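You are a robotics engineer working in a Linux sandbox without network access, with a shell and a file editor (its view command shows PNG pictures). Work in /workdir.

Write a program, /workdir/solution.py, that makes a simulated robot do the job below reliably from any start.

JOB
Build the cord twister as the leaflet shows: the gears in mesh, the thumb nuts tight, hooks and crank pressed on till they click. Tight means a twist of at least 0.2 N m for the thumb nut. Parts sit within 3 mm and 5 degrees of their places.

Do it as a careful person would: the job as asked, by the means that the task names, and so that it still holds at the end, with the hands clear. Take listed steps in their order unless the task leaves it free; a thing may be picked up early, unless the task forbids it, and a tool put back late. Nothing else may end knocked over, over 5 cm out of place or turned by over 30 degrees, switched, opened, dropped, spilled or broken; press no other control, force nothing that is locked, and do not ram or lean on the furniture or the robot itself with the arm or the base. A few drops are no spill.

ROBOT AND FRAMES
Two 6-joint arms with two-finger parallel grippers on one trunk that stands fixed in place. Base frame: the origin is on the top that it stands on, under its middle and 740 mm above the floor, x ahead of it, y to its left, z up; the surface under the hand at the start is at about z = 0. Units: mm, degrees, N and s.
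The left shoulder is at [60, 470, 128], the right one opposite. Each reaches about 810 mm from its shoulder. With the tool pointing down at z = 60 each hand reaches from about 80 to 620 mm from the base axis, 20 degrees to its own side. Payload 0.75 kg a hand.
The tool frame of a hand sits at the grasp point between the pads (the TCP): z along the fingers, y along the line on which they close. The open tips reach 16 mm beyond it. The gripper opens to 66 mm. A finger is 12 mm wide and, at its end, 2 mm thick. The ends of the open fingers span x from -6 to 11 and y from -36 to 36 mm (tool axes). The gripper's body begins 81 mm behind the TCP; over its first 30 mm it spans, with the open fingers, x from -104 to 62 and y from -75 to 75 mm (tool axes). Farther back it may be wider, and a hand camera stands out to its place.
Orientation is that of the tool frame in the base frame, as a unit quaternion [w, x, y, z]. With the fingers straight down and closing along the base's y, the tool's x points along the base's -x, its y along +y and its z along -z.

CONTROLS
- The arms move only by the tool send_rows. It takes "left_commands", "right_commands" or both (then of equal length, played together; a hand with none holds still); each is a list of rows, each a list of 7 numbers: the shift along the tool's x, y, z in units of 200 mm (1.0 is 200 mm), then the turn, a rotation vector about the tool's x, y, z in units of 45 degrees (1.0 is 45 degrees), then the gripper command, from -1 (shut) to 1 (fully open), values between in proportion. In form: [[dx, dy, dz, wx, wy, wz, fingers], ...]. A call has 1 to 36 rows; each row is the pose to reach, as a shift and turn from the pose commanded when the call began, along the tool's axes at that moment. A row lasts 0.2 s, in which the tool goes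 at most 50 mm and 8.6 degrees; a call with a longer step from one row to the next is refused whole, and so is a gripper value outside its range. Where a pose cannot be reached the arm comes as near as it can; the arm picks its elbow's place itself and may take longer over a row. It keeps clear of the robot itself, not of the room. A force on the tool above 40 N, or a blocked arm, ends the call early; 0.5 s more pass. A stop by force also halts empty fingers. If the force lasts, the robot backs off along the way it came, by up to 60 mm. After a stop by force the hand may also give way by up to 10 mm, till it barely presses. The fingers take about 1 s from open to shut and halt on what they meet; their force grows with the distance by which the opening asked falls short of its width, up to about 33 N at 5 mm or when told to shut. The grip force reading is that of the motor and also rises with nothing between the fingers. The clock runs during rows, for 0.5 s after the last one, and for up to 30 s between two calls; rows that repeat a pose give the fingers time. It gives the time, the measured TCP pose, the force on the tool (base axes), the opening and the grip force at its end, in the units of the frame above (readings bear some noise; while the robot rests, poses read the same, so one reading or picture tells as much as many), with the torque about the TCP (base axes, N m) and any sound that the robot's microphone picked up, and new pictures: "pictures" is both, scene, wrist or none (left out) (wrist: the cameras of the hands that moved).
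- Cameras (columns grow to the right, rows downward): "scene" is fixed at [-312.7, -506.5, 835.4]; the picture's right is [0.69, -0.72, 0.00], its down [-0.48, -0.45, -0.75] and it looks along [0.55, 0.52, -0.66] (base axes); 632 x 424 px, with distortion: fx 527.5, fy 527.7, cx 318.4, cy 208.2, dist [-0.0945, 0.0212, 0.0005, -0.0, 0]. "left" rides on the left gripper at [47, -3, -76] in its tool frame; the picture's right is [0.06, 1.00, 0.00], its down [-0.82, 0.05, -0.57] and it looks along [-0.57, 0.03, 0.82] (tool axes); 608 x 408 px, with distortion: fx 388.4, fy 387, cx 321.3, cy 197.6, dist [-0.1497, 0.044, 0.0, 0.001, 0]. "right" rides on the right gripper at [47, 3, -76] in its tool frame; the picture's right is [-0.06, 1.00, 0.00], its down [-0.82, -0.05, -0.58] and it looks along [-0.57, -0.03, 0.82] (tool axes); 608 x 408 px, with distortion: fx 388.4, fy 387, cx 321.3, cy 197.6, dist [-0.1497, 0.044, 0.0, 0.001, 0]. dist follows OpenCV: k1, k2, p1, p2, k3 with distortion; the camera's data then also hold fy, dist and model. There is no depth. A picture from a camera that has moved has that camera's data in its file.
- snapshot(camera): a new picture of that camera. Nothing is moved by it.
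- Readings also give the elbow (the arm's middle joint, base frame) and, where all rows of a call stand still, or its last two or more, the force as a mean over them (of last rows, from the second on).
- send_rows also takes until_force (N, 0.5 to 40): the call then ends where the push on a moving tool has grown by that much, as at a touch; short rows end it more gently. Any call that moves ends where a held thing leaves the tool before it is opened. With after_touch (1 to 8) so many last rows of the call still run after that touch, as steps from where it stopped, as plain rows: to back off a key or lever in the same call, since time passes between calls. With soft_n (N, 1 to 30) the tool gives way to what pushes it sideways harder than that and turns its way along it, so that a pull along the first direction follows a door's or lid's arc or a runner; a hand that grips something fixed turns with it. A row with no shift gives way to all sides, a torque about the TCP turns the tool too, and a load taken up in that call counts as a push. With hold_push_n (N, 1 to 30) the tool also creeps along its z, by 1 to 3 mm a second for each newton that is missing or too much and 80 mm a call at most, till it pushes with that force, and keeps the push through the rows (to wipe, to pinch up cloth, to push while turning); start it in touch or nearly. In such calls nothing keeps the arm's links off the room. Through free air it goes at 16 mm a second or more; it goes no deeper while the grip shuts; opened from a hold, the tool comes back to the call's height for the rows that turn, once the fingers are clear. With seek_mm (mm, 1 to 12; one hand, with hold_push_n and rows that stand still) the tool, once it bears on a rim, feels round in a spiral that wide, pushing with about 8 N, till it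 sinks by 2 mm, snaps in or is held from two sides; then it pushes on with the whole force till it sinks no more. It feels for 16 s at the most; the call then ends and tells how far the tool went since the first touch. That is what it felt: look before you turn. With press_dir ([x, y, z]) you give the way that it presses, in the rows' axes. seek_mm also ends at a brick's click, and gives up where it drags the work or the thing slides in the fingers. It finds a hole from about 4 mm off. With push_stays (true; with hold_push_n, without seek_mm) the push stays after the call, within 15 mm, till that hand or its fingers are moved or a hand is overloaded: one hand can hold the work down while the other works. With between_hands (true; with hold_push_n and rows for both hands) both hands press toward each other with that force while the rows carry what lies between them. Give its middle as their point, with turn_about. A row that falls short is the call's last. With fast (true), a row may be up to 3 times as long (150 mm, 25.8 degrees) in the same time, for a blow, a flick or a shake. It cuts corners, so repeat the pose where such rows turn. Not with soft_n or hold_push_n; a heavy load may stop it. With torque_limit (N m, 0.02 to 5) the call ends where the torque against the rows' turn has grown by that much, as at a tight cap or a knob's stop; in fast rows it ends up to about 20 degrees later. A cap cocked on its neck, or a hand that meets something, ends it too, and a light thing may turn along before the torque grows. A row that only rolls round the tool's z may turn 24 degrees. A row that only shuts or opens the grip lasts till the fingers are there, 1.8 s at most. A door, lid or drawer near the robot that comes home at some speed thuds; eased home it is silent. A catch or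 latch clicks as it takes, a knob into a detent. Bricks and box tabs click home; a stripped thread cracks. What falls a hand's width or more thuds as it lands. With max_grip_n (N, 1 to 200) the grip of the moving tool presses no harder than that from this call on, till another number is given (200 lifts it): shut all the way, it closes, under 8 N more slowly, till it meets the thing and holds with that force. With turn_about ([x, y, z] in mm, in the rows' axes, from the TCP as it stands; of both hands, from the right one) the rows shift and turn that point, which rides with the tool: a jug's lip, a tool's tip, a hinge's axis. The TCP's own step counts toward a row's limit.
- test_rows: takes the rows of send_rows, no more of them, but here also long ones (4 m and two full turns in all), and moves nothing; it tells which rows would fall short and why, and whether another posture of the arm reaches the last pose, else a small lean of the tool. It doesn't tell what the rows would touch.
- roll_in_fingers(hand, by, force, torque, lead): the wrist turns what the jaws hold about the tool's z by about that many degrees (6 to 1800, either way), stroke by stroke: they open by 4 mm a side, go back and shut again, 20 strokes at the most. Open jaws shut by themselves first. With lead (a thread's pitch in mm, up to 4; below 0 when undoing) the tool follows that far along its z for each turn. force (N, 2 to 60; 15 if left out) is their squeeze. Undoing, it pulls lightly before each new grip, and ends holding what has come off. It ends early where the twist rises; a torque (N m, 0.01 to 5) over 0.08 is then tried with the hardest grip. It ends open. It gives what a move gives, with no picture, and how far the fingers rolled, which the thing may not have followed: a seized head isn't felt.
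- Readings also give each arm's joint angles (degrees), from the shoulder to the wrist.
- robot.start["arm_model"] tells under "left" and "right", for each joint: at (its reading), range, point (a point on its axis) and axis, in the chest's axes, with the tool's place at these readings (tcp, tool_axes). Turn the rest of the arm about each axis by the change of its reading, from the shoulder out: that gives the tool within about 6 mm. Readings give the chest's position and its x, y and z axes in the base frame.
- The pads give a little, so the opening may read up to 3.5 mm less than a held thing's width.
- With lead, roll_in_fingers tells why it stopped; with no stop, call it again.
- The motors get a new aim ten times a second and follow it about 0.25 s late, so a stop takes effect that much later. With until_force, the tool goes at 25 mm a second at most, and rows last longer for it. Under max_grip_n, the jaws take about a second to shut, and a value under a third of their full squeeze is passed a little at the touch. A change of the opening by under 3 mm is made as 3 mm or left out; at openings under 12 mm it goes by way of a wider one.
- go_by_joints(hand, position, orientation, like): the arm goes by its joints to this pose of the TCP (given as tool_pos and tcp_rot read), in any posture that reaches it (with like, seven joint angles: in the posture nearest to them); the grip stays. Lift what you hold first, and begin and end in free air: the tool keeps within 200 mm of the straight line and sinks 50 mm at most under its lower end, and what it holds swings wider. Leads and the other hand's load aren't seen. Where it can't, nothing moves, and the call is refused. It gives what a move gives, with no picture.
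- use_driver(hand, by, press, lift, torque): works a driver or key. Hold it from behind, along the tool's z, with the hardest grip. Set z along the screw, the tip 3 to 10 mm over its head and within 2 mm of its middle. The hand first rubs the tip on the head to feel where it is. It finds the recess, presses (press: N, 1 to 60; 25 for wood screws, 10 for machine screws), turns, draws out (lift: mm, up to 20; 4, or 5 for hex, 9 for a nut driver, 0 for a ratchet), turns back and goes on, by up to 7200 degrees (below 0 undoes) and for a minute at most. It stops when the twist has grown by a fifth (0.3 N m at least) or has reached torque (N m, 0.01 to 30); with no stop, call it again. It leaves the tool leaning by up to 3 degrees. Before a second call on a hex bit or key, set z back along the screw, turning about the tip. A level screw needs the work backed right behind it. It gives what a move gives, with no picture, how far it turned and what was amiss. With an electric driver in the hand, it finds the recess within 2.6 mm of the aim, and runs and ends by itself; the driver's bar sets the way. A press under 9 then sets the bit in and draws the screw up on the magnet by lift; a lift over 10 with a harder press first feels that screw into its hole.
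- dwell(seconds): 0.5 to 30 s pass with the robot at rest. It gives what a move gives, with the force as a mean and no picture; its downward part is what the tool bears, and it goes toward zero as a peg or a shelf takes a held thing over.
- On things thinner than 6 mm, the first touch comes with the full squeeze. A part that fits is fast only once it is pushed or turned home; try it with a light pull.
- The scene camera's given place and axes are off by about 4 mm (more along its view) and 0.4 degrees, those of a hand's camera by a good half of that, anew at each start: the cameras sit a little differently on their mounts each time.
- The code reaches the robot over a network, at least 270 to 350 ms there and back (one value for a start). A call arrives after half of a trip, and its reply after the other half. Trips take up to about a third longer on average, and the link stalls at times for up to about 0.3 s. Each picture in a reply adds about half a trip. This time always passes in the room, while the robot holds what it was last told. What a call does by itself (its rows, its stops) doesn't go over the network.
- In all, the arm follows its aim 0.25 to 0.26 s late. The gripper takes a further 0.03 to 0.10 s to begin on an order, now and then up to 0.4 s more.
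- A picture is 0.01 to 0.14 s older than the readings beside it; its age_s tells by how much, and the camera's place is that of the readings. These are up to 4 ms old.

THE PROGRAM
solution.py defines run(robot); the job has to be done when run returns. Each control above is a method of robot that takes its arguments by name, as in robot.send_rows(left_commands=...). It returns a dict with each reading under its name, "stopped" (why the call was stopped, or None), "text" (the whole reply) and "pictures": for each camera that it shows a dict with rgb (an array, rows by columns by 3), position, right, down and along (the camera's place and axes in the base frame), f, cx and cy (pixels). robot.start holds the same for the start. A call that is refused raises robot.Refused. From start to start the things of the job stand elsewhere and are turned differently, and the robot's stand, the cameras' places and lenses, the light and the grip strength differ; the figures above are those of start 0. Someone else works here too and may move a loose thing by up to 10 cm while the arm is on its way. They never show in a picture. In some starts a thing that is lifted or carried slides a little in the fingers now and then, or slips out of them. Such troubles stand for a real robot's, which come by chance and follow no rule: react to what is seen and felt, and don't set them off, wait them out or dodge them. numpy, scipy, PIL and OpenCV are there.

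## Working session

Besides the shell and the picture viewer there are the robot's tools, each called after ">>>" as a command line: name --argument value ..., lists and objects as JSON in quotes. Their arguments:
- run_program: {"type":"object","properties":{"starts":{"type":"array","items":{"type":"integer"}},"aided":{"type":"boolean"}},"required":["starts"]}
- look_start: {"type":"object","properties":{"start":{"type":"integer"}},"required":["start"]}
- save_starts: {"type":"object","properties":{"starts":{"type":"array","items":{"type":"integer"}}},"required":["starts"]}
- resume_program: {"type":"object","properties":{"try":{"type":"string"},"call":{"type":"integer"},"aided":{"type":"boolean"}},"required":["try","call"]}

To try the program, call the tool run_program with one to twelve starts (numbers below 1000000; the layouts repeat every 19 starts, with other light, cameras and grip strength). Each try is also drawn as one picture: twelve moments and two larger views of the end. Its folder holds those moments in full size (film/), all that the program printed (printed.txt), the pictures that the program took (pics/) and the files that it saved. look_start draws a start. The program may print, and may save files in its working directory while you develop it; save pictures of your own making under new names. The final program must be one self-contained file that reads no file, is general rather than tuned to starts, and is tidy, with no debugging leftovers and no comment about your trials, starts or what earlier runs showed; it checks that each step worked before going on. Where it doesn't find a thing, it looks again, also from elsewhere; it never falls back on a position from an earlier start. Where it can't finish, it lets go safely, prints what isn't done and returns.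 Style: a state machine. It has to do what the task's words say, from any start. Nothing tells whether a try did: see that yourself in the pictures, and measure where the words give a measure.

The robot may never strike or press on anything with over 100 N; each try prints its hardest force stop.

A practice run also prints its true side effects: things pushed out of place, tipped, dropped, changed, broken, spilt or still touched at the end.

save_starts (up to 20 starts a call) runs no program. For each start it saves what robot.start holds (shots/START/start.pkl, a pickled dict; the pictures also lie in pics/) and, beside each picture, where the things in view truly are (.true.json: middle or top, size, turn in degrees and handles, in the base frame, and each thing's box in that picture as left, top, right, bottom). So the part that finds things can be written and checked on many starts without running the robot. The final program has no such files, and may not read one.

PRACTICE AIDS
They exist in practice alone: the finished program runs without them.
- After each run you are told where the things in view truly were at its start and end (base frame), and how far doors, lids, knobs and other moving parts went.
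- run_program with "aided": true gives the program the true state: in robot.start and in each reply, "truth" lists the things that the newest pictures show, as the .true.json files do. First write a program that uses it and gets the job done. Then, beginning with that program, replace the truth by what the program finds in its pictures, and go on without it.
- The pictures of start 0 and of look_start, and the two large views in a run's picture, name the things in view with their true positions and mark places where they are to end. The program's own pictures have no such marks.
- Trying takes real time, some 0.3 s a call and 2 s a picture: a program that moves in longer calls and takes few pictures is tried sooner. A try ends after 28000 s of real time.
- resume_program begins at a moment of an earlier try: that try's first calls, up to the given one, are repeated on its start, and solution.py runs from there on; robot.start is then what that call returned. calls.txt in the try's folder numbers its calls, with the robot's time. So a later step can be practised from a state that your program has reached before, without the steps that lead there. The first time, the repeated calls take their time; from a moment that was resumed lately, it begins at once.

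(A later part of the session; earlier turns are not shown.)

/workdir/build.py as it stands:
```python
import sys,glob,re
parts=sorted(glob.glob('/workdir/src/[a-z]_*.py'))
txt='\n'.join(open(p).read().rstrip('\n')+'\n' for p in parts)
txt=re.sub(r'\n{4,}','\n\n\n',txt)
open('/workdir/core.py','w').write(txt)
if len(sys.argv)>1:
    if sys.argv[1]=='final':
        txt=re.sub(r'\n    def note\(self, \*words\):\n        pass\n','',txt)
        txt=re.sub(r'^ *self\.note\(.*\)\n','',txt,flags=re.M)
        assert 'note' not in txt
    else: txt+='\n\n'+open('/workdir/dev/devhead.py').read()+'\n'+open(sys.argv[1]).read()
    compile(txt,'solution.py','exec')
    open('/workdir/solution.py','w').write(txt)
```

```bash
cd /workdir && cat src/b_vision.py
```

```text
# ---------------------------------------------------------------------------
# Pictures, and fitting the outline of a known shape to them
# ---------------------------------------------------------------------------


class View:
    """One picture with its lens and the pose of its camera."""

    def __init__(self, picture, camera, fingers=(), gains=1.0):
        self.image = cv2.GaussianBlur(np.float32(picture["rgb"] * gains), (0, 0), 0.6)
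        self.focal = np.array([picture["f"], picture.get("fy", picture["f"])], float)
        self.centre = np.array([picture["cx"], picture["cy"]], float)
        self.dist = np.array(picture.get("dist", np.zeros(5)), float)
        self.camera, self.tints, self.slopes = camera, {}, {}
        self.hidden = np.zeros(self.image.shape[:2], np.uint8)
        for corners in fingers:
            cv2.fillConvexPoly(self.hidden, cv2.convexHull(np.int32(self.pixels(corners))), 1)

    @property
    def eye(self):
        return self.camera[:3, 3]

    def pixels(self, points):
        seen = (np.asarray(points, float) - self.eye) @ self.camera[:3, :3]
        depth = np.maximum(seen[..., 2], 1.0)
        x, y = seen[..., 0] / depth, seen[..., 1] / depth
        k1, k2, p1, p2, k3 = self.dist
        r = np.minimum(x * x + y * y, 1.5)
        gain = 1 + r * (k1 + r * (k2 + r * k3))
        x, y = np.clip(x, -30, 30), np.clip(y, -30, 30)
        bent = [x * gain + 2 * p1 * x * y + p2 * (r + 2 * x * x), y * gain + p1 * (r + 2 * y * y) + 2 * p2 * x * y]
        return np.stack(bent, -1) * self.focal + self.centre

    def rays(self, pixels):
        pixels = np.asarray(pixels, float)
        lens = np.array([[self.focal[0], 0, self.centre[0]], [0, self.focal[1], self.centre[1]], [0, 0, 1]])
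        plain = cv2.undistortPoints(pixels.reshape(-1, 1, 2), lens, self.dist)[:, 0]
        return (np.c_[plain, np.ones(len(plain))] @ self.camera[:3, :3].T).reshape(pixels.shape[:-1] + (3,))

    def at_height(self, pixels, z):
        ray = self.rays(pixels)
        return self.eye + ray * (z - self.eye[2]) / np.minimum(ray[..., 2:], -1e-3)

    def inside(self, pixels, margin=2):
        rows, columns = self.hidden.shape
        u, v = pixels[..., 0], pixels[..., 1]
        return (u > margin) & (u < columns - 1 - margin) & (v > margin) & (v < rows - 1 - margin)

    def lookup(self, table, pixels):
        rows, columns = self.hidden.shape
        return table[np.clip(np.round(pixels[..., 1]).astype(int), 0, rows - 1),
                     np.clip(np.round(pixels[..., 0]).astype(int), 0, columns - 1)]

    def clear(self, pixels):
        return self.inside(pixels) & (self.lookup(self.hidden, pixels) == 0)

    def covered(self, solids):
        """Mask of where these solids are seen."""
        mask = np.zeros_like(self.hidden)
        for solid in solids:
            ahead = solid.corners[(solid.corners - self.eye) @ self.camera[:3, 2] > 20]
            if len(ahead):
                cv2.fillConvexPoly(mask, cv2.convexHull(np.int32(np.clip(self.pixels(ahead), -5000, 5000))), 1)
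        return mask > 0

    def colours(self, pixels, image=None):
        grid = np.float32(pixels if pixels.ndim == 3 else pixels[None])
        found = cv2.remap(self.image if image is None else image, grid[..., 0], grid[..., 1], cv2.INTER_LINEAR,
                          borderMode=cv2.BORDER_REPLICATE)
        return found if pixels.ndim == 3 else found[0]


def white_balance(picture):
    """Gains that make the nearly grey parts of a picture quite grey."""
    colours = picture["rgb"].reshape(-1, 3).astype(float)
    grey = colours[(np.ptp(colours, axis=1) < 0.2 * colours.mean(1)) & (colours.max(1) < 250)].sum(0) + 1
    return grey.mean() / grey


def level(colour):
    return (colour[..., 0] + colour[..., 1] + colour[..., 2]) / 3 + 20


def yellowness(colour):
    return ((colour[..., 0] + colour[..., 1]) / 2 - colour[..., 2]) / level(colour)


def redness(colour):
    return (colour[..., 0] - colour[..., 1]) / level(colour)


def greenness(colour):
    return (colour[..., 1] - colour[..., 0]) / level(colour)


def blueness(colour):
    return (colour[..., 2] - colour[..., 0]) / level(colour)


def lightness(colour):
    return np.log(level(colour))


def darkness(colour):
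    return -lightness(colour) - 1.2 * abs(redness(colour))


# For each paint: what falls when its outline is crossed outwards (None: any change), and by how much at least.
PAINTS = {"green": (greenness, 0.07), "yellow": (yellowness, 0.12), "red": (redness, 0.12),
          "black": (darkness, 0.16), "white": (None, 0.035), "steel": (None, 0.05), "glass": (blueness, 0.035),
          "wire": (None, 0.05), "dim": (None, 0.04), "wood": (yellowness, 0.08), "finger": (darkness, 0.25)}
PAINT_NAMES = list(PAINTS)


class Solid:
    """A convex piece of a thing. If it has a paint, its outline is measured in pictures, and so are its creases.

    A crease is a circle round the z axis: its radius, its height, and how steeply the faces that meet there look up.
    """

    def __init__(self, corners, paint=None, weight=1.0, hides=True, creases=()):
        self.corners, self.paint, self.weight, self.hides = np.asarray(corners, float), paint, weight, hides
        self.creases = creases

    def moved(self, pose):
        return Solid(apply(pose, self.corners), self.paint, self.weight, self.hides)


def ring(radius, z, count=32, at=(0, 0)):
    angle = np.arange(count) * 2 * np.pi / count
    return np.c_[at[0] + radius * np.cos(angle), at[1] + radius * np.sin(angle), np.full(count, float(z))]


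def drum(paint, *rings, at=(0, 0), **options):
    """A round convex piece through rings of (radius, height)."""
    return Solid(np.vstack([ring(radius, z, at=at) for radius, z in rings]), paint, **options)


def block(paint, xs, ys, zs, **options):
    return Solid([(x, y, z) for x in xs for y in ys for z in zs], paint, **options)


def layers(view, solids, up):
    """Draw solids from the lowest to the highest along up: the height and the paint of what is seen at each pixel."""
    tops, paints = np.full(view.hidden.shape, -1e4, np.float32), np.full(view.hidden.shape, -1, np.int8)
    for solid in sorted((solid for solid in solids if solid.hides), key=lambda solid: (solid.corners @ up).max()):
        polygon = cv2.convexHull(np.int32(np.round(np.clip(view.pixels(solid.corners), -3000, 3000) * 16)))
        cv2.fillConvexPoly(tops, polygon, float((solid.corners @ up).max()), shift=4)
        cv2.fillConvexPoly(paints, polygon, PAINT_NAMES.index(solid.paint) if solid.paint else 99, shift=4)
    return tops, paints


def outline(view, solids, pose, others=(), spacing=3.0):
    """Points on the visible edges of a thing: place in its frame, outward direction in the picture, paint, weight."""
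    eye, found = apply(inv(pose), view.eye), []
    for solid in (solid for solid in solids if solid.paint and solid.weight):
        paint, pixels = PAINT_NAMES.index(solid.paint), view.pixels(apply(pose, solid.corners))
        order = cv2.convexHull(np.float32(pixels), returnPoints=False)[:, 0]
        order = np.r_[order, order[0]]
        run = np.r_[0, np.cumsum(norm(np.diff(pixels[order], axis=0)))]
        marks = np.arange(spacing / 2, run[-1], max(spacing, run[-1] / 260))
        edge = np.searchsorted(run, marks, "right") - 1
        share = (marks - run[edge]) / (run[edge + 1] - run[edge])
        along = np.diff(solid.corners[order], axis=0)[edge]
        found.append(np.c_[solid.corners[order[edge]] + along * share[:, None], unit(along),
                           np.tile([paint, solid.weight, solid.hides, False], (len(edge), 1))])
        for radius, z, *slopes in solid.creases:
            outwards = ring(1, 0, 4 + int(5 * radius * view.focal[0] / norm(eye) / spacing))
            rim = outwards * radius + Z * z
            facing = np.min([(unit(eye - rim) * (outwards * c + Z * s)).sum(1) for c, s, _ in map(towards, slopes)], 0)
            found.append(np.c_[rim, np.cross(Z, outwards), np.tile([paint, solid.weight, 1, 1], (len(rim), 1))][facing > 0.05])
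    found = np.vstack(found)
    points, (paint, weight, hides, crease) = apply(pose, found[:, :3]), found[:, 6:].T
    pixels = view.pixels(points)
    along = unit(view.pixels(points + 0.05 * found[:, 3:6] @ pose[:3, :3].T) - pixels)
    normals = np.c_[along[:, 1], -along[:, 0]]
    outer, inner = pixels + 2.0 * normals, pixels - 1.5 * normals
    up = pose[:3, 2] * (1 if eye[2] > 15 else -1)
    tops, paints = layers(view, [solid.moved(pose) for solid in solids], up)
    under = view.lookup(tops, np.array([outer, inner])) < points @ up + 0.5
    own = view.lookup(paints, np.array([outer, inner])) == paint
    keep = np.where(crease, own[0] | own[1], under[0] & ~own[0] & np.where(hides, own[1], under[1]))
    keep &= view.clear(pixels + 3 * normals) & view.clear(pixels - 3 * normals)
    if others:
        keep &= (view.lookup(layers(view, others, Z)[0], np.array([outer, inner])) < points[:, 2] + 0.5).all(0)
    return found[keep, :3], normals[keep], np.where(crease, PAINT_NAMES.index("steel"), paint)[keep].astype(int), weight[keep]


def find_edges(view, pixels, normals, paints, reach):
    """Offset of the best edge along each normal, and whether there is one."""
    steps = np.arange(-reach - 3, reach + 3.01, 0.5)
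    lines = pixels[:, None] + normals[:, None] * steps[None, :, None]
    colours = view.colours(lines)
    fall = np.zeros((len(pixels), len(steps) - 12))
    for index, (measure, least) in enumerate(PAINTS.values()):
        mine = paints == index
        if not mine.any():
            continue
        before, after = colours[mine, 3:-9], colours[mine, 9:-3]
        if measure is None:
            fall[mine] = norm(before - after) / (0.87 * (level(before) + level(after))) / least
        else:
            fall[mine] = (measure(before) - measure(after)) / least
    fall *= view.clear(lines[:, 3:-9]) & view.clear(lines[:, 9:-3])
    best = (fall * (1 - 0.4 * (steps[6:-6] / reach) ** 2)).argmax(1)
    rows = np.arange(len(pixels))
    window = colours[rows[:, None], best[:, None] + np.arange(13)]
    change = window[:, 1:4].mean(1) - window[:, 9:12].mean(1)
    slope = np.maximum((-np.diff(window, axis=1) * change[:, None]).sum(-1), 0) ** 2
    slope *= np.exp(-0.5 * ((np.arange(12) - 5.5) / 5) ** 2)
    fine = (slope * (np.arange(12) - 5.5) / 2).sum(1) / (slope.sum(1) + 1e-9)
    return steps[best + 6] + fine, fall[rows, best] > 1


class Fit:
    """The pose of a thing that best explains the edges in some views.

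    spread is the doubt about the guess, as six figures (shift and turn) or as a covariance, in the axes and about
    the origin of the guess. support is the share of the expected outline that lies on an edge; merit weighs how much
    of it does against how much does not.
    """

    def __init__(self, views, solids, guess, spread, reaches=(10, 6, 3, 2), others=()):
        spread = np.asarray(spread, float)
        prior = np.diag(1 / spread ** 2) if spread.ndim == 1 else np.linalg.inv(spread)
        self.pose, self.step, self.evidence = guess, np.zeros(6), np.zeros((6, 6))
        for reach in reaches:
            edges, expected = [], 0.0
            for view in views:
                points, normals, paints, weights = outline(view, solids, self.pose, others)
                if len(points):
                    pixels = view.pixels(apply(self.pose, points))
                    offsets, good = find_edges(view, pixels, normals, paints, reach)
                    found = pixels + normals * offsets[:, None]
                    edges.append((view, points[good], normals[good], found[good], weights[good]))
                    expected += weights.sum()
            if sum(len(edge[1]) for edge in edges) < 6:
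                self.support, self.count, self.merit = 0.0, 0, -np.inf
                return
            weights = np.concatenate([edge[4] for edge in edges])
            for attempt in range(4):
                misses = self._misses(edges, guess, self.step)
                if attempt == 0:
                    slopes = np.array([self._misses(edges, guess, self.step + 0.01 * axis) - misses
                                       for axis in np.eye(6)]).T / 0.01
                trust = weights / (1 + (misses / max(0.6, reach / (2 + attempt))) ** 2) ** 2
                self.evidence = slopes.T @ (slopes * trust[:, None])
                self.step -= np.linalg.solve(self.evidence + prior, slopes.T @ (trust * misses) + prior @ self.step)
            self.pose = guess @ frame(self.step[:3], turn(self.step[3:]))
            near = abs(self._misses(edges, guess, self.step)) < 1.0
            self.support, self.count = weights[near].sum() / expected, int(near.sum())
            self.merit = (self.support - 0.35) * expected

    @staticmethod
    def _misses(edges, guess, step):
        pose = guess @ frame(step[:3], turn(step[3:]))
        return np.concatenate([((view.pixels(apply(pose, points)) - found) * normals).sum(1)
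                               for view, points, normals, found, _ in edges])


def scan(views, solids, poses, reach, others=(), axes=(X, Y)):
    """Slide each pose up to reach mm along two axes until its outline lies best on edges. The best ones come first."""
    scale = max(view.focal[0] / norm(poses[0][:3, 3] - view.eye) for view in views)
    steps = [np.linspace(-reach, reach, 2 * count + 1) if count else [0.0]
             for count in np.int32(np.minimum(reach * scale * norm(np.array(axes)) / 1.3, 14))]
    shifts, ranked = np.stack(np.meshgrid(*steps), -1).reshape(-1, 2), []
    for pose in poses:
        score = np.zeros(len(shifts))
        for view in views:
            points, normals, paints, weights = outline(view, solids, pose, others)
            every = 1 + len(points) // 100
            points, normals, paints, weights = apply(pose, points[::every]), normals[::every], paints[::every], weights[::every]
            pixels = view.pixels(points)
            slides = [view.pixels(points + axis) - pixels for axis in axes]
            pixels = pixels + shifts[:, None, :1] * slides[0] + shifts[:, None, 1:] * slides[1]
            for index in np.unique(paints):
                mine = paints == index
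                slope = view.colours(pixels[:, mine], paint_slopes(view, index))
                fall = -(slope * normals[mine]).sum(-1)
                fall = abs(fall) if list(PAINTS.values())[index][0] is None else np.maximum(fall, 0)
                score += (fall / (fall + 1.5) * (fall / (norm(slope) + 1e-6)) ** 2 - 0.2) @ weights[mine] * every
        ranked.append((score.max(), shifted(pose, shifts[score.argmax()] @ np.array(axes))))
    return [pose for _, pose in sorted(ranked, key=lambda entry: -entry[0])]


def best_of(fits):
    return max(fits, key=lambda fit: fit.merit)


def paint_slopes(view, index):
    if index not in view.slopes:
        measure, least = list(PAINTS.values())[index]
        values = cv2.GaussianBlur((measure or lightness)(view.image) / least, (0, 0), 0.8)
        slopes = np.dstack([cv2.Sobel(values, cv2.CV_32F, 1, 0), cv2.Sobel(values, cv2.CV_32F, 0, 1)]) / 2
        slopes[cv2.dilate(view.hidden, np.ones((5, 5))) > 0] = 0
        slopes[[0, -1]] = slopes[:, [0, -1]] = 0
        view.slopes[index] = slopes
    return view.slopes[index]


def tint(view, name):
    """Mask of one of the kit's colours, or of fine grey detail."""
    if name not in view.tints:
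        image, shown = view.image, view.hidden == 0
        gold, red, light = (image[..., 1] - image[..., 2]) / level(image), redness(image), lightness(image)
        grey = cv2.erode(np.uint8((abs(red) < 0.13) & (abs(gold) < 0.15) & shown), np.ones((3, 3))) > 0
        dark = (light < np.percentile(light[shown], 75) - 0.7) & (abs(red) < 0.2) & (gold < 0.15)
        slope = np.hypot(cv2.Sobel(light, cv2.CV_32F, 1, 0), cv2.Sobel(light, cv2.CV_32F, 0, 1)) / 8
        wood = (red > 0.14) & (red < 0.5) & (gold > 0.1) & (gold < 0.42)
        disc = cv2.getStructuringElement(cv2.MORPH_ELLIPSE, (41, 41))
        shaded = cv2.morphologyEx(cv2.blur(light, (3, 3)), cv2.MORPH_BLACKHAT, disc) > 0.2
        on_wood = cv2.morphologyEx(np.uint8(wood), cv2.MORPH_CLOSE, disc) > 0
        on_glass = cv2.dilate(np.uint8((red < -0.08) & (gold < 0) & ~dark), disc) > 0
        masks = {"yellow": (gold > 0.36) & (red > -0.05) & (red < 0.5), "red": red > 0.55, "wood": wood, "dark": dark,
                 "knob": dark & on_glass,
                 "green": (red < -0.15) & (gold - red > 0.2), "busy": grey & ~dark & (slope > 0.025),
                 "steel": grey & ~dark & ((slope > 0.025) | shaded | on_wood), "rough": (slope > 0.025) | dark}
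        view.tints = {key: mask & shown for key, mask in masks.items()}
    return view.tints[name]
```

```bash
cd /workdir && cat dev/devhead.py dev/full.py; ls runs | tail -3; ls runs/039* | head -20; python3 build.py final && awk 'length>120' solution.py | wc -l && awk 'length>130' solution.py | wc -l && wc solution.py; python3 -m pyflakes solution.py
```

```text
import pickle as _pickle, time as _time, traceback as _tb, copy as _copy
np.set_printoptions(suppress=True, linewidth=200, precision=2)


class Rec:
    def __init__(s, r):
        s.file = open('log.pkl', 'wb'); s.r = r; s.start = r.start; s.log = []; s.Refused = r.Refused; s.add('start', {}, r.start)

    def add(s, n, k, o):
        o = dict(o)
        if o.get('pictures'): o['pictures'] = {c: dict(p, rgb=cv2.imencode('.png', p['rgb'])[1]) for c, p in o['pictures'].items()}
        _pickle.dump(dict(name=n, args=k, o=o), s.file); s.file.flush(); s.log.append(dict(name=n, o={x: o[x] for x in ('time', 'left_tool_pos', 'right_tool_pos') if x in o}))

    def __getattr__(s, n):
        def f(**k):
            o = getattr(s.r, n)(**k); s.add(n, k, o); return o
        return f

    def save(s):
        s.file.close()


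def _overlay(v, solids, pose, others=(), crop=None, scale=1, text=''):
    im = np.clip(v.image, 0, 255).astype(np.uint8)
    if scale != 1: im = cv2.resize(im, None, fx=scale, fy=scale, interpolation=cv2.INTER_CUBIC)
    P = outline(v, solids, pose, others)[0]
    for u in v.pixels(apply(pose, P)): cv2.circle(im, tuple(int(x) for x in ((u + 0.5) * scale - 0.5) * 16), 8, (0, 255, 255), -1, cv2.LINE_AA, 4)
    im = im[::-1, ::-1].copy(); cv2.putText(im, str(text), (3, 14), 0, 0.45, (255, 0, 255), 1)
    return im


class Halt(Exception): pass


class Dev(Job):
    out = None; count = 0; offset = 0; stop = staticmethod(lambda job, name: False); errors = []
    def n(s): return len(s.robot.log) - 1 + Dev.offset
    def say(s, *w):
        Dev.out.write('%d %s\n' % (s.n(), ' '.join(str(x) for x in w))); Dev.out.flush()

    def pic(s, im):
        Dev.count += 1
        cv2.imwrite('n%03d.jpg' % Dev.count, im[..., ::-1], [1, 88]); return 'n%03d' % Dev.count

    def note(s, what, *w):
        if what == 'relook':
            shots, t = w
            s.say(' relook', t.kind, '%.2f' % t.score, t.middle, 'moved', t.middle - s.part.middle, 'tilt %.1f' % tilt_of(t.pose), s.pic(_overlay(shots[-1], SHAPES[t.kind], t.pose, text='relook %.2f' % t.score)))
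        elif what == 'hold':
            shot, f, old = w; new = inv(shot.tool) @ f.pose; c = frame(apply(inv(old), pad_of(s.part.kind)))
            s.say(' hold %.2f n%d' % (f.support, f.count), step_between(old @ c, new @ c), 'gap', s.arm.gap, s.pic(_overlay(shot, SHAPES[s.part.kind], f.pose, text='hold %.2f' % f.support)))
        elif what == 'base':
            shot, f, others, marks = w
            s.say(' base %.2f n%d' % (f.support, f.count), step_between(s.base, f.pose), s.pic(_overlay(shot, marks, f.pose, others, text='base %.2f' % f.support)))
        elif what == 'nut':
            shot, f = w
            s.say(' nut %.2f' % f.support, f.pose[:3, 3], 'in tool', (inv(shot.tool) @ f.pose)[:3, 3], s.pic(_overlay(shot, SHAPES['nut'], f.pose)) if f.support < 0.6 else '')
        elif what == 'built':
            shot, f, t, base = w
            s.say(' built', t.kind, '%.2f n%d' % (f.support, f.count), step_between(t.pose, inv(base) @ f.pose), s.pic(_overlay(shot, SHAPES[t.kind], f.pose, text='built %.2f' % f.support)) if f.support < 0.6 else '')
        else:
            s.say(' ' + what, *w)

    def dump(s, name):
        d = dict(s.__dict__); d.pop('robot'); d['sighting'] = None
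        arms = {}
        for k in ('left', 'right'):
            a = dict(d.pop(k).__dict__); a.pop('robot'); a.pop('reply'); arms[k] = a
        d['arm'] = s.arm.side
        enc = lambda t: None if t is None else dict(t.__dict__)
        d['part'] = s.things.index(s.part) if s.part in s.things else enc(s.part)
        d['things'] = [enc(t) for t in s.things]; d['ghosts'] = [enc(t) for t in s.ghosts]
        d['built'] = {STEPS.index(k): enc(t) for k, t in s.built.items()}
        _pickle.dump((d, arms, name), open('state_%d.pkl' % s.n(), 'wb'))
        o = next(e['o'] for e in s.robot.log[::-1] if 'left_tool_pos' in e['o'])
        print(s.n(), o['time'], *o['left_tool_pos'], *o['right_tool_pos'], file=open('sigs.txt', 'a'))

    @classmethod
    def load_state(cls, robot, path):
        d, arms, name = _pickle.load(open(path, 'rb')); s = cls.__new__(cls)
        s.__dict__.update(ghosts=[], surveys=1, troubles=0, base_lost=False, base_sure=False, fast=False, direct=True, sighting=None); s.__dict__.update(d); s.robot = robot
        for k in arms:
            a = Arm.__new__(Arm); a.failures, a.clicked, a.gains = [], False, 1.0; a.__dict__.update(arms[k]); a.robot = robot; a.read(dict(robot.start, pictures={})); setattr(s, k, a)
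        def dec(x):
            t = Thing.__new__(Thing); t.__dict__.update(x); return t
        s.arm = getattr(s, d['arm']); s.things = [dec(x) for x in d['things']]; s.ghosts = [dec(x) for x in s.ghosts]
        if isinstance(d['built'], list): s.done = len(d['built']); d['built'] = dict(enumerate(d['built']))
        s.built = {STEPS[k]: dec(x) for k, x in d['built'].items()}
        s.part = None if d['part'] is None else s.things[d['part']] if isinstance(d['part'], int) else dec(d['part'])
        Dev.offset = int(path.split('_')[-1].split('.')[0])
        return s, getattr(s, {'grasp': 'locate'}.get(name, name))

    def attempt(s, state):
        name = state.__name__
        s.dump(name)
        if Dev.stop(s, name): raise Halt
        t0 = _time.process_time()
        s.say(name.upper(), s.done, s.arm.side, s.part.kind if s.part else '', 't=%.0f' % s.robot.log[-1]['o'].get('time', 0))
        def inner():
            try: return state()
            except Exception as e:
                s.say(' TROUBLE', type(e).__name__, e, _tb.format_exc()[-900:] if not isinstance(e, Trouble) else ''); raise
        inner.__name__ = name
        new = Job.attempt(s, inner)
        if name == 'survey': s.say(' things', [(t.kind, t.middle.round().tolist(), round(float(t.score), 2)) for t in s.things], s.left.errors, s.right.errors, 'leaflet', None if s.leaflet is None else s.leaflet[:2, 3])
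        if name == 'plan': s.say(' choice', s.arm.side, s.choice, s.opening, s.direct)
        if _time.process_time() - t0 > 2: s.say(' cpu %.1f' % (_time.process_time() - t0))
        return new


def _find_state(o):
    import glob
    sig = np.r_[o['time'], o['left_tool_pos'], o['right_tool_pos']]; best = []
    for f in sorted(glob.glob('/workdir/runs/*/sigs.txt')):
        for l in open(f):
            v = np.array(l.split(), float); best.append((norm((v[1:] - sig) * np.r_[0.02, np.ones(6)]), f.replace('sigs.txt', 'state_%d.pkl' % v[0])))
    d, f = min(best); print('resume', f[14:], round(d, 2)); return f


def drive(robot, resume=None, stop=lambda job, state: False, then=None, first=None):
    robot = Rec(robot); Dev.out = open('notes.txt', 'w'); Dev.stop = staticmethod(stop); job = None
    try:
        if robot.start['time'] > 0: job, state = Dev.load_state(robot, _find_state(robot.start)); state = getattr(job, resume) if resume else state
        else:
            job = Dev(robot); state = job.survey
        if first: state = first(job) or state
        try:
            while state: state = job.attempt(state)
        except Halt: pass
        if then: then(job)
    except Exception:
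        print(_tb.format_exc()[-500:]); Dev.out.write(_tb.format_exc())
    finally:
        print('done', job and job.done, 'of', len(STEPS), 'calls', len(robot.log), 'cpu %.0f' % _time.process_time())
        robot.save(); Dev.out.close()
def _halt(job, name):
    return job.robot.log[-1]['o'].get('time', 0) > 2600 or job.troubles > 5.9


def run(robot):
    drive(robot, stop=_halt)
039_start97
039_start98
039_start99
runs/039_start100:
calls.txt
film
film.png
log.pkl
n001.jpg
n002.jpg
n003.jpg
n004.jpg
n005.jpg
n006.jpg
n007.jpg
n008.jpg
n009.jpg
n010.jpg
n011.jpg
n012.jpg
n013.jpg
n014.jpg
n015.jpg
34
4
  1980  12725 101868 solution.py
python3.13: No module named pyflakes
```

```bash
cd /workdir && for f in src/*.py; do awk -v f=$f 'length>120 {print f":"NR": "$0}' $f; done; cat tmp/ed.py
```

```text
src/b_vision.py:172:             found.append(np.c_[rim, np.cross(Z, outwards), np.tile([paint, solid.weight, 1, 1], (len(rim), 1))][facing > 0.05])
src/b_vision.py:187:     return found[keep, :3], normals[keep], np.where(crease, PAINT_NAMES.index("steel"), paint)[keep].astype(int), weight[keep]
src/b_vision.py:273:             points, normals, paints, weights = apply(pose, points[::every]), normals[::every], paints[::every], weights[::every]
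src/c_shapes.py:44:     "nut": [drum("yellow", (12.7, 4.1), (12.7, 13), creases=[(3.3, 13, 90, 90), (12.7, 13, 0, 90), (12.7, 4.1, -90, 0)]),
src/c_shapes.py:45:             drum("yellow", (6.95, 0), (6.95, 4.1), creases=[(3.3, 0, -90, -90), (6.95, 0, -90, 0), (6.95, 4.1, -90, 0)])],
src/c_shapes.py:71: LEAFLET_PRINTS = [np.array([(-73, 16), (-176, 16), (-176, 85), (-73, 85)]), np.array([(83, 40), (-9, 18), (-32, 60), (60, 82)])]
src/c_shapes.py:75:                      for x, y in ((115, 43), (54, 102), (-39, 102), (-210, 50))]), drum(None, (70, 0), (70, 170), at=shoulder)]
src/d_arm.py:23:     masses = [((points[1] + points[2]) / 2, 0.8), ((points[2] + points[3]) / 2, 0.7), (apply(tool, (-15, 0, -120)), 0.7)]
src/d_arm.py:66:         self.joints = inverse(self.side, frame(reply[self.side + "_tool_pos"], Rotation.from_quat([x, y, z, w]).as_matrix()))
src/d_arm.py:84:         return (all(joints is not None for joints in path) and abs(path - np.clip(path, JOINT_LOW, JOINT_HIGH)).max() < 13
src/d_arm.py:109:         return np.array([0, -0.19 * load, -0.3, 0, 0, 0]), np.array([0.33, 0.1 + 0.085 * abs(load), 0.4, 0.07, 0.07, 0.24])
src/e_things.py:13:     return [flat((0, 0, height), yaw) @ frame(rotation=turn(Y * tilt)) @ flat((0, 0, 0), roll) @ frame(-np.array(anchor))
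src/e_things.py:147:     pose, lean = scan([view], SHAPES[thing.kind], [thing.pose], 5, others, view.camera[:3, :2].T)[0], 0.5 if plumb(thing.pose) else 2
src/e_things.py:163:         doubts = spread_of(inv(shot.tool) @ pose, (slide, 0.4, slide, 1, 2 + slide, 1), apply(inv(pose) @ shot.tool, pad))
src/e_things.py:170:             slides = [shot.tool @ frame(pad + Z * out, turn(Y * angle)) @ frame(-pad) @ in_hand for out in outs for angle in angles]
src/e_things.py:182:         free = view.clear(pixels) & (view.lookup(cv2.dilate(np.uint8(view.covered(explained)), np.ones((9, 9))), pixels) == 0)
src/e_things.py:207:                   if where(place) and norm(place) > 64 and min(norm((place - shoulder)[:2]) for shoulder in SHOULDER.values()) < 680]
src/e_things.py:224:             rivals = [other for other in (*known, *found) if other.kind == kind or other.kind not in ("peg board", "cover")]
src/e_things.py:245:                 pose = flat((one + other) / 2, heading(other - one) - heading(second - first)) @ frame(-(first + second) / 2)
src/f_plan.py:79:     return np.maximum(0, 1 - spare / (20, 10, 25, 40, 20, 25)).sum() + max(0, 8 - gap) / 3 + 3 * max(0, -gap) + 5 * failures
src/f_plan.py:97:         vias = [shifted(end, (HOME[arm.side] - end[:3, 3]) * (share, share, 0)) for end, share in zip(ends, detour) if share]
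src/f_plan.py:143:         return [(5 - pitch / 15 + abs(lean) / 10, yaw, sign * pitch, abs(lean) / 7, lean, np.clip((over + 13 - pitch) / 6, 0, 5))
src/f_plan.py:144:                 for yaw, sign in ((180, 1), (0, -1)) for pitch in (54, 43, 35, 20, 0) for lean in (0, 20, -20) if pitch > over - 25]
src/f_plan.py:148:     return steep + [(cost + extra + abs(pitch) / 25, yaw, pitch, rise, lean, short, aside) for extra, short, aside in holds
src/f_plan.py:170:                    on_table(kind, rotation, tilt_of(rotation) if abs(miss) > 2 else tilt), on_table(kind, rotation, tilt))
src/f_plan.py:178:     for penalty, spare, loosely, least in ((0, 14, True, 0.4), (1, 14, False, 0.4), (2, 7, False, 0.4), (12, 5, False, -3)):
src/g_job.py:31:             "right": [(300, -230, 0), (300, -60, 0), (330, -60, 170), (330, -230, 170), (170, -280, 90), (420, -280, 90)]}
src/g_job.py:43:     return frame(np.asarray(target, float) - rotation @ (distance * np.array([-0.57, 0, 0.82]) + (47, 0, -76)), rotation)
src/g_job.py:108:         return Room(self.fixed(but) + [solid for thing in self.things if thing is not self.part for solid in thing.solids])
src/g_job.py:180:         """A good way to put the part down for the left hand (cost, pose when let go, pose at rest, opening), or None."""
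src/g_job.py:311:             guess = scan([shot], marks, [self.base @ flat((0, 0, 0), angle) for angle in range(-8, 9, 2)], 14, others)[0]
src/g_job.py:337:         found = find_things(shots, wanted, self.fixed(), known, self.doubt, where, bool(self.ghosts) or self.surveys > 1)
src/g_job.py:354:             shots += self.view_from(frame(np.add((x, y, 190), shift), hand_turn(yaw + swing)) for x, y, yaw in LOOKOUTS[arm.side])
src/g_job.py:363:             sightings = [(shot, inv(shot.tool) @ fit.pose, fit.evidence) for shot, fit in zip(shots, map(find_base, shots))
def edit(p,*pairs):
    s=open('/workdir/'+p).read()
    for a,b in pairs:
        assert s.count(a)==1,(a,s.count(a))
        s=s.replace(a,b)
    open('/workdir/'+p,'w').write(s)
```

```bash
cd /workdir && cat tmp/st.py tmp/nn.sh; for r in 96 101 110 121 100 105; do echo == $r; cat runs/039_start$r/printed.txt | cut -c1-150 | head -24; done
```

```text
"""offline access to a dev run's states: job,L = job_at(run, call)"""
import sys;sys.path.insert(0,'/workdir');sys.path.insert(0,'/workdir/tmp')
from dv import *
import re,os
exec(open('/workdir/dev/devhead.py').read())
_L={}
def log(run):
    if run not in _L:
        _L.clear();_L[run]=rawlog(run)
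    return _L[run]
def offset(run): return int(open(f'/workdir/runs/{run}/notes.txt').readline().split()[0])
def reply(run,call):
    o=dict(log(run)[call-offset(run)]['o'])
    if o.get('pictures'): o['pictures']={k:dict(p,rgb=cv2.imdecode(p['rgb'],1)) for k,p in o['pictures'].items()}
    return o
def readings(run,call):
    while 'left_tool_pos' not in log(run)[call-offset(run)]['o']: call-=1
    return reply(run,call)
class Quiet(Dev):
    notes=[]
    def note(s,*w): Quiet.notes.append(w)
def job_at(run,call):
    n=max(k for k in (int(f.split('_')[-1][:-4]) for f in glob.glob(f'/workdir/runs/{run}/state_*.pkl')) if k<=call)
    job,_=Quiet.load_state(Fake(readings(run,n)),f'/workdir/runs/{run}/state_{n}.pkl');return job
def shot_at(job,run,call,side=None):
    arm=getattr(job,side) if side else job.arm;arm.read(dict(readings(run,call),pictures=reply(run,call)['pictures']));return arm.look()
def lines(run,pat): return [(int(l.split()[0]),l.strip()) for l in open(f'/workdir/runs/{run}/notes.txt') if re.search(pat,l) and l[0].isdigit()]
def truth_at(run,call):
    T={}
    for e in log(run)[:call-offset(run)+1]:
        if e['o'].get('truth'): T=e['o']['truth']
    return T
def runs(pat): return [r[14:] for r in sorted(glob.glob('/workdir/runs/'+pat))]
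#!/bin/bash
# nn.sh run from to
awk -v a=$2 -v b=$3 '$1+0>=a && $1+0<=b' /workdir/runs/$1/notes.txt | sed -E 's/np.float64//g; s/([0-9]\.[0-9]{2})[0-9]+/\1/g; s/  +/ /g; s/\[ /[/g' | grep -v -E " cpu |RECOVER|GO_ON|CHOOSE|LOCATE| PLAN" | cut -c1-${4:-120}
== 96
Step 7, locate: the sleeve is not where it was
Step 8, insert: the sleeve does not go on
Step 10, carry: dropped on purpose
Step 10, insert: the nut does not go on
Step 10, insert: the nut does not go on
Step 10, locate: the nut is not where it was
Step 18, carry: dropped on purpose
Step 18, locate: the hook is not where it was
Step 18, plan: the hook cannot be taken
skipped 17
Step 19, carry: dropped on purpose
Step 19, choose: no crank is to be seen
Step 19, choose: no crank is to be seen
done 18 of 19 calls 984 cpu 149
== 101
Step 12, carry: dropped on purpose
Step 17, carry: dropped on purpose
Step 17, plan: the hook cannot be taken
Step 17, plan: the hook cannot be taken
Step 17, plan: the hook cannot be taken
skipped 16
Step 19, carry: dropped on purpose
done 19 of 19 calls 768 cpu 134
== 110
Step 1, grasp: stopped in row 5 (left hand): the held thing left the tool; the commanded pose is now the measured one
Step 4, carry: dropped on purpose
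Step 12, carry: dropped on purpose
Step 12, insert: the nut does not go on
Step 17, carry: dropped on purpose
Step 17, plan: the hook cannot be taken
Step 17, plan: the hook cannot be taken
Step 17, plan: the hook cannot be taken
skipped 16
done 19 of 19 calls 853 cpu 141
== 121
Step 1, locate: the middle gear is not where it was
Step 7, carry: dropped on purpose
Step 11, carry: dropped on purpose
Step 17, carry: dropped on purpose
Step 17, plan: the hook cannot be taken
Step 17, plan: the hook cannot be taken
skipped 16
done 19 of 19 calls 755 cpu 104
== 100
Step 2, locate: the crank gear is not where it was
Step 5, insert: the small gear does not go on
Step 11, carry: dropped on purpose
Step 12, choose: no nut is to be seen
Step 12, choose: no nut is to be seen
Step 12, choose: no nut is to be seen
Step 12, choose: no nut is to be seen
Step 12, choose: no nut is to be seen
skipped 11
Step 18, carry: dropped on purpose
done 17 of 19 calls 884 cpu 210
== 105
Step 11, carry: dropped on purpose
Step 16, carry: dropped on purpose
Step 16, press: the hook has not clicked
Step 16, plan: the hook cannot be taken
Step 16, plan: the hook cannot be taken
skipped 15
done 19 of 19 calls 677 cpu 79
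```

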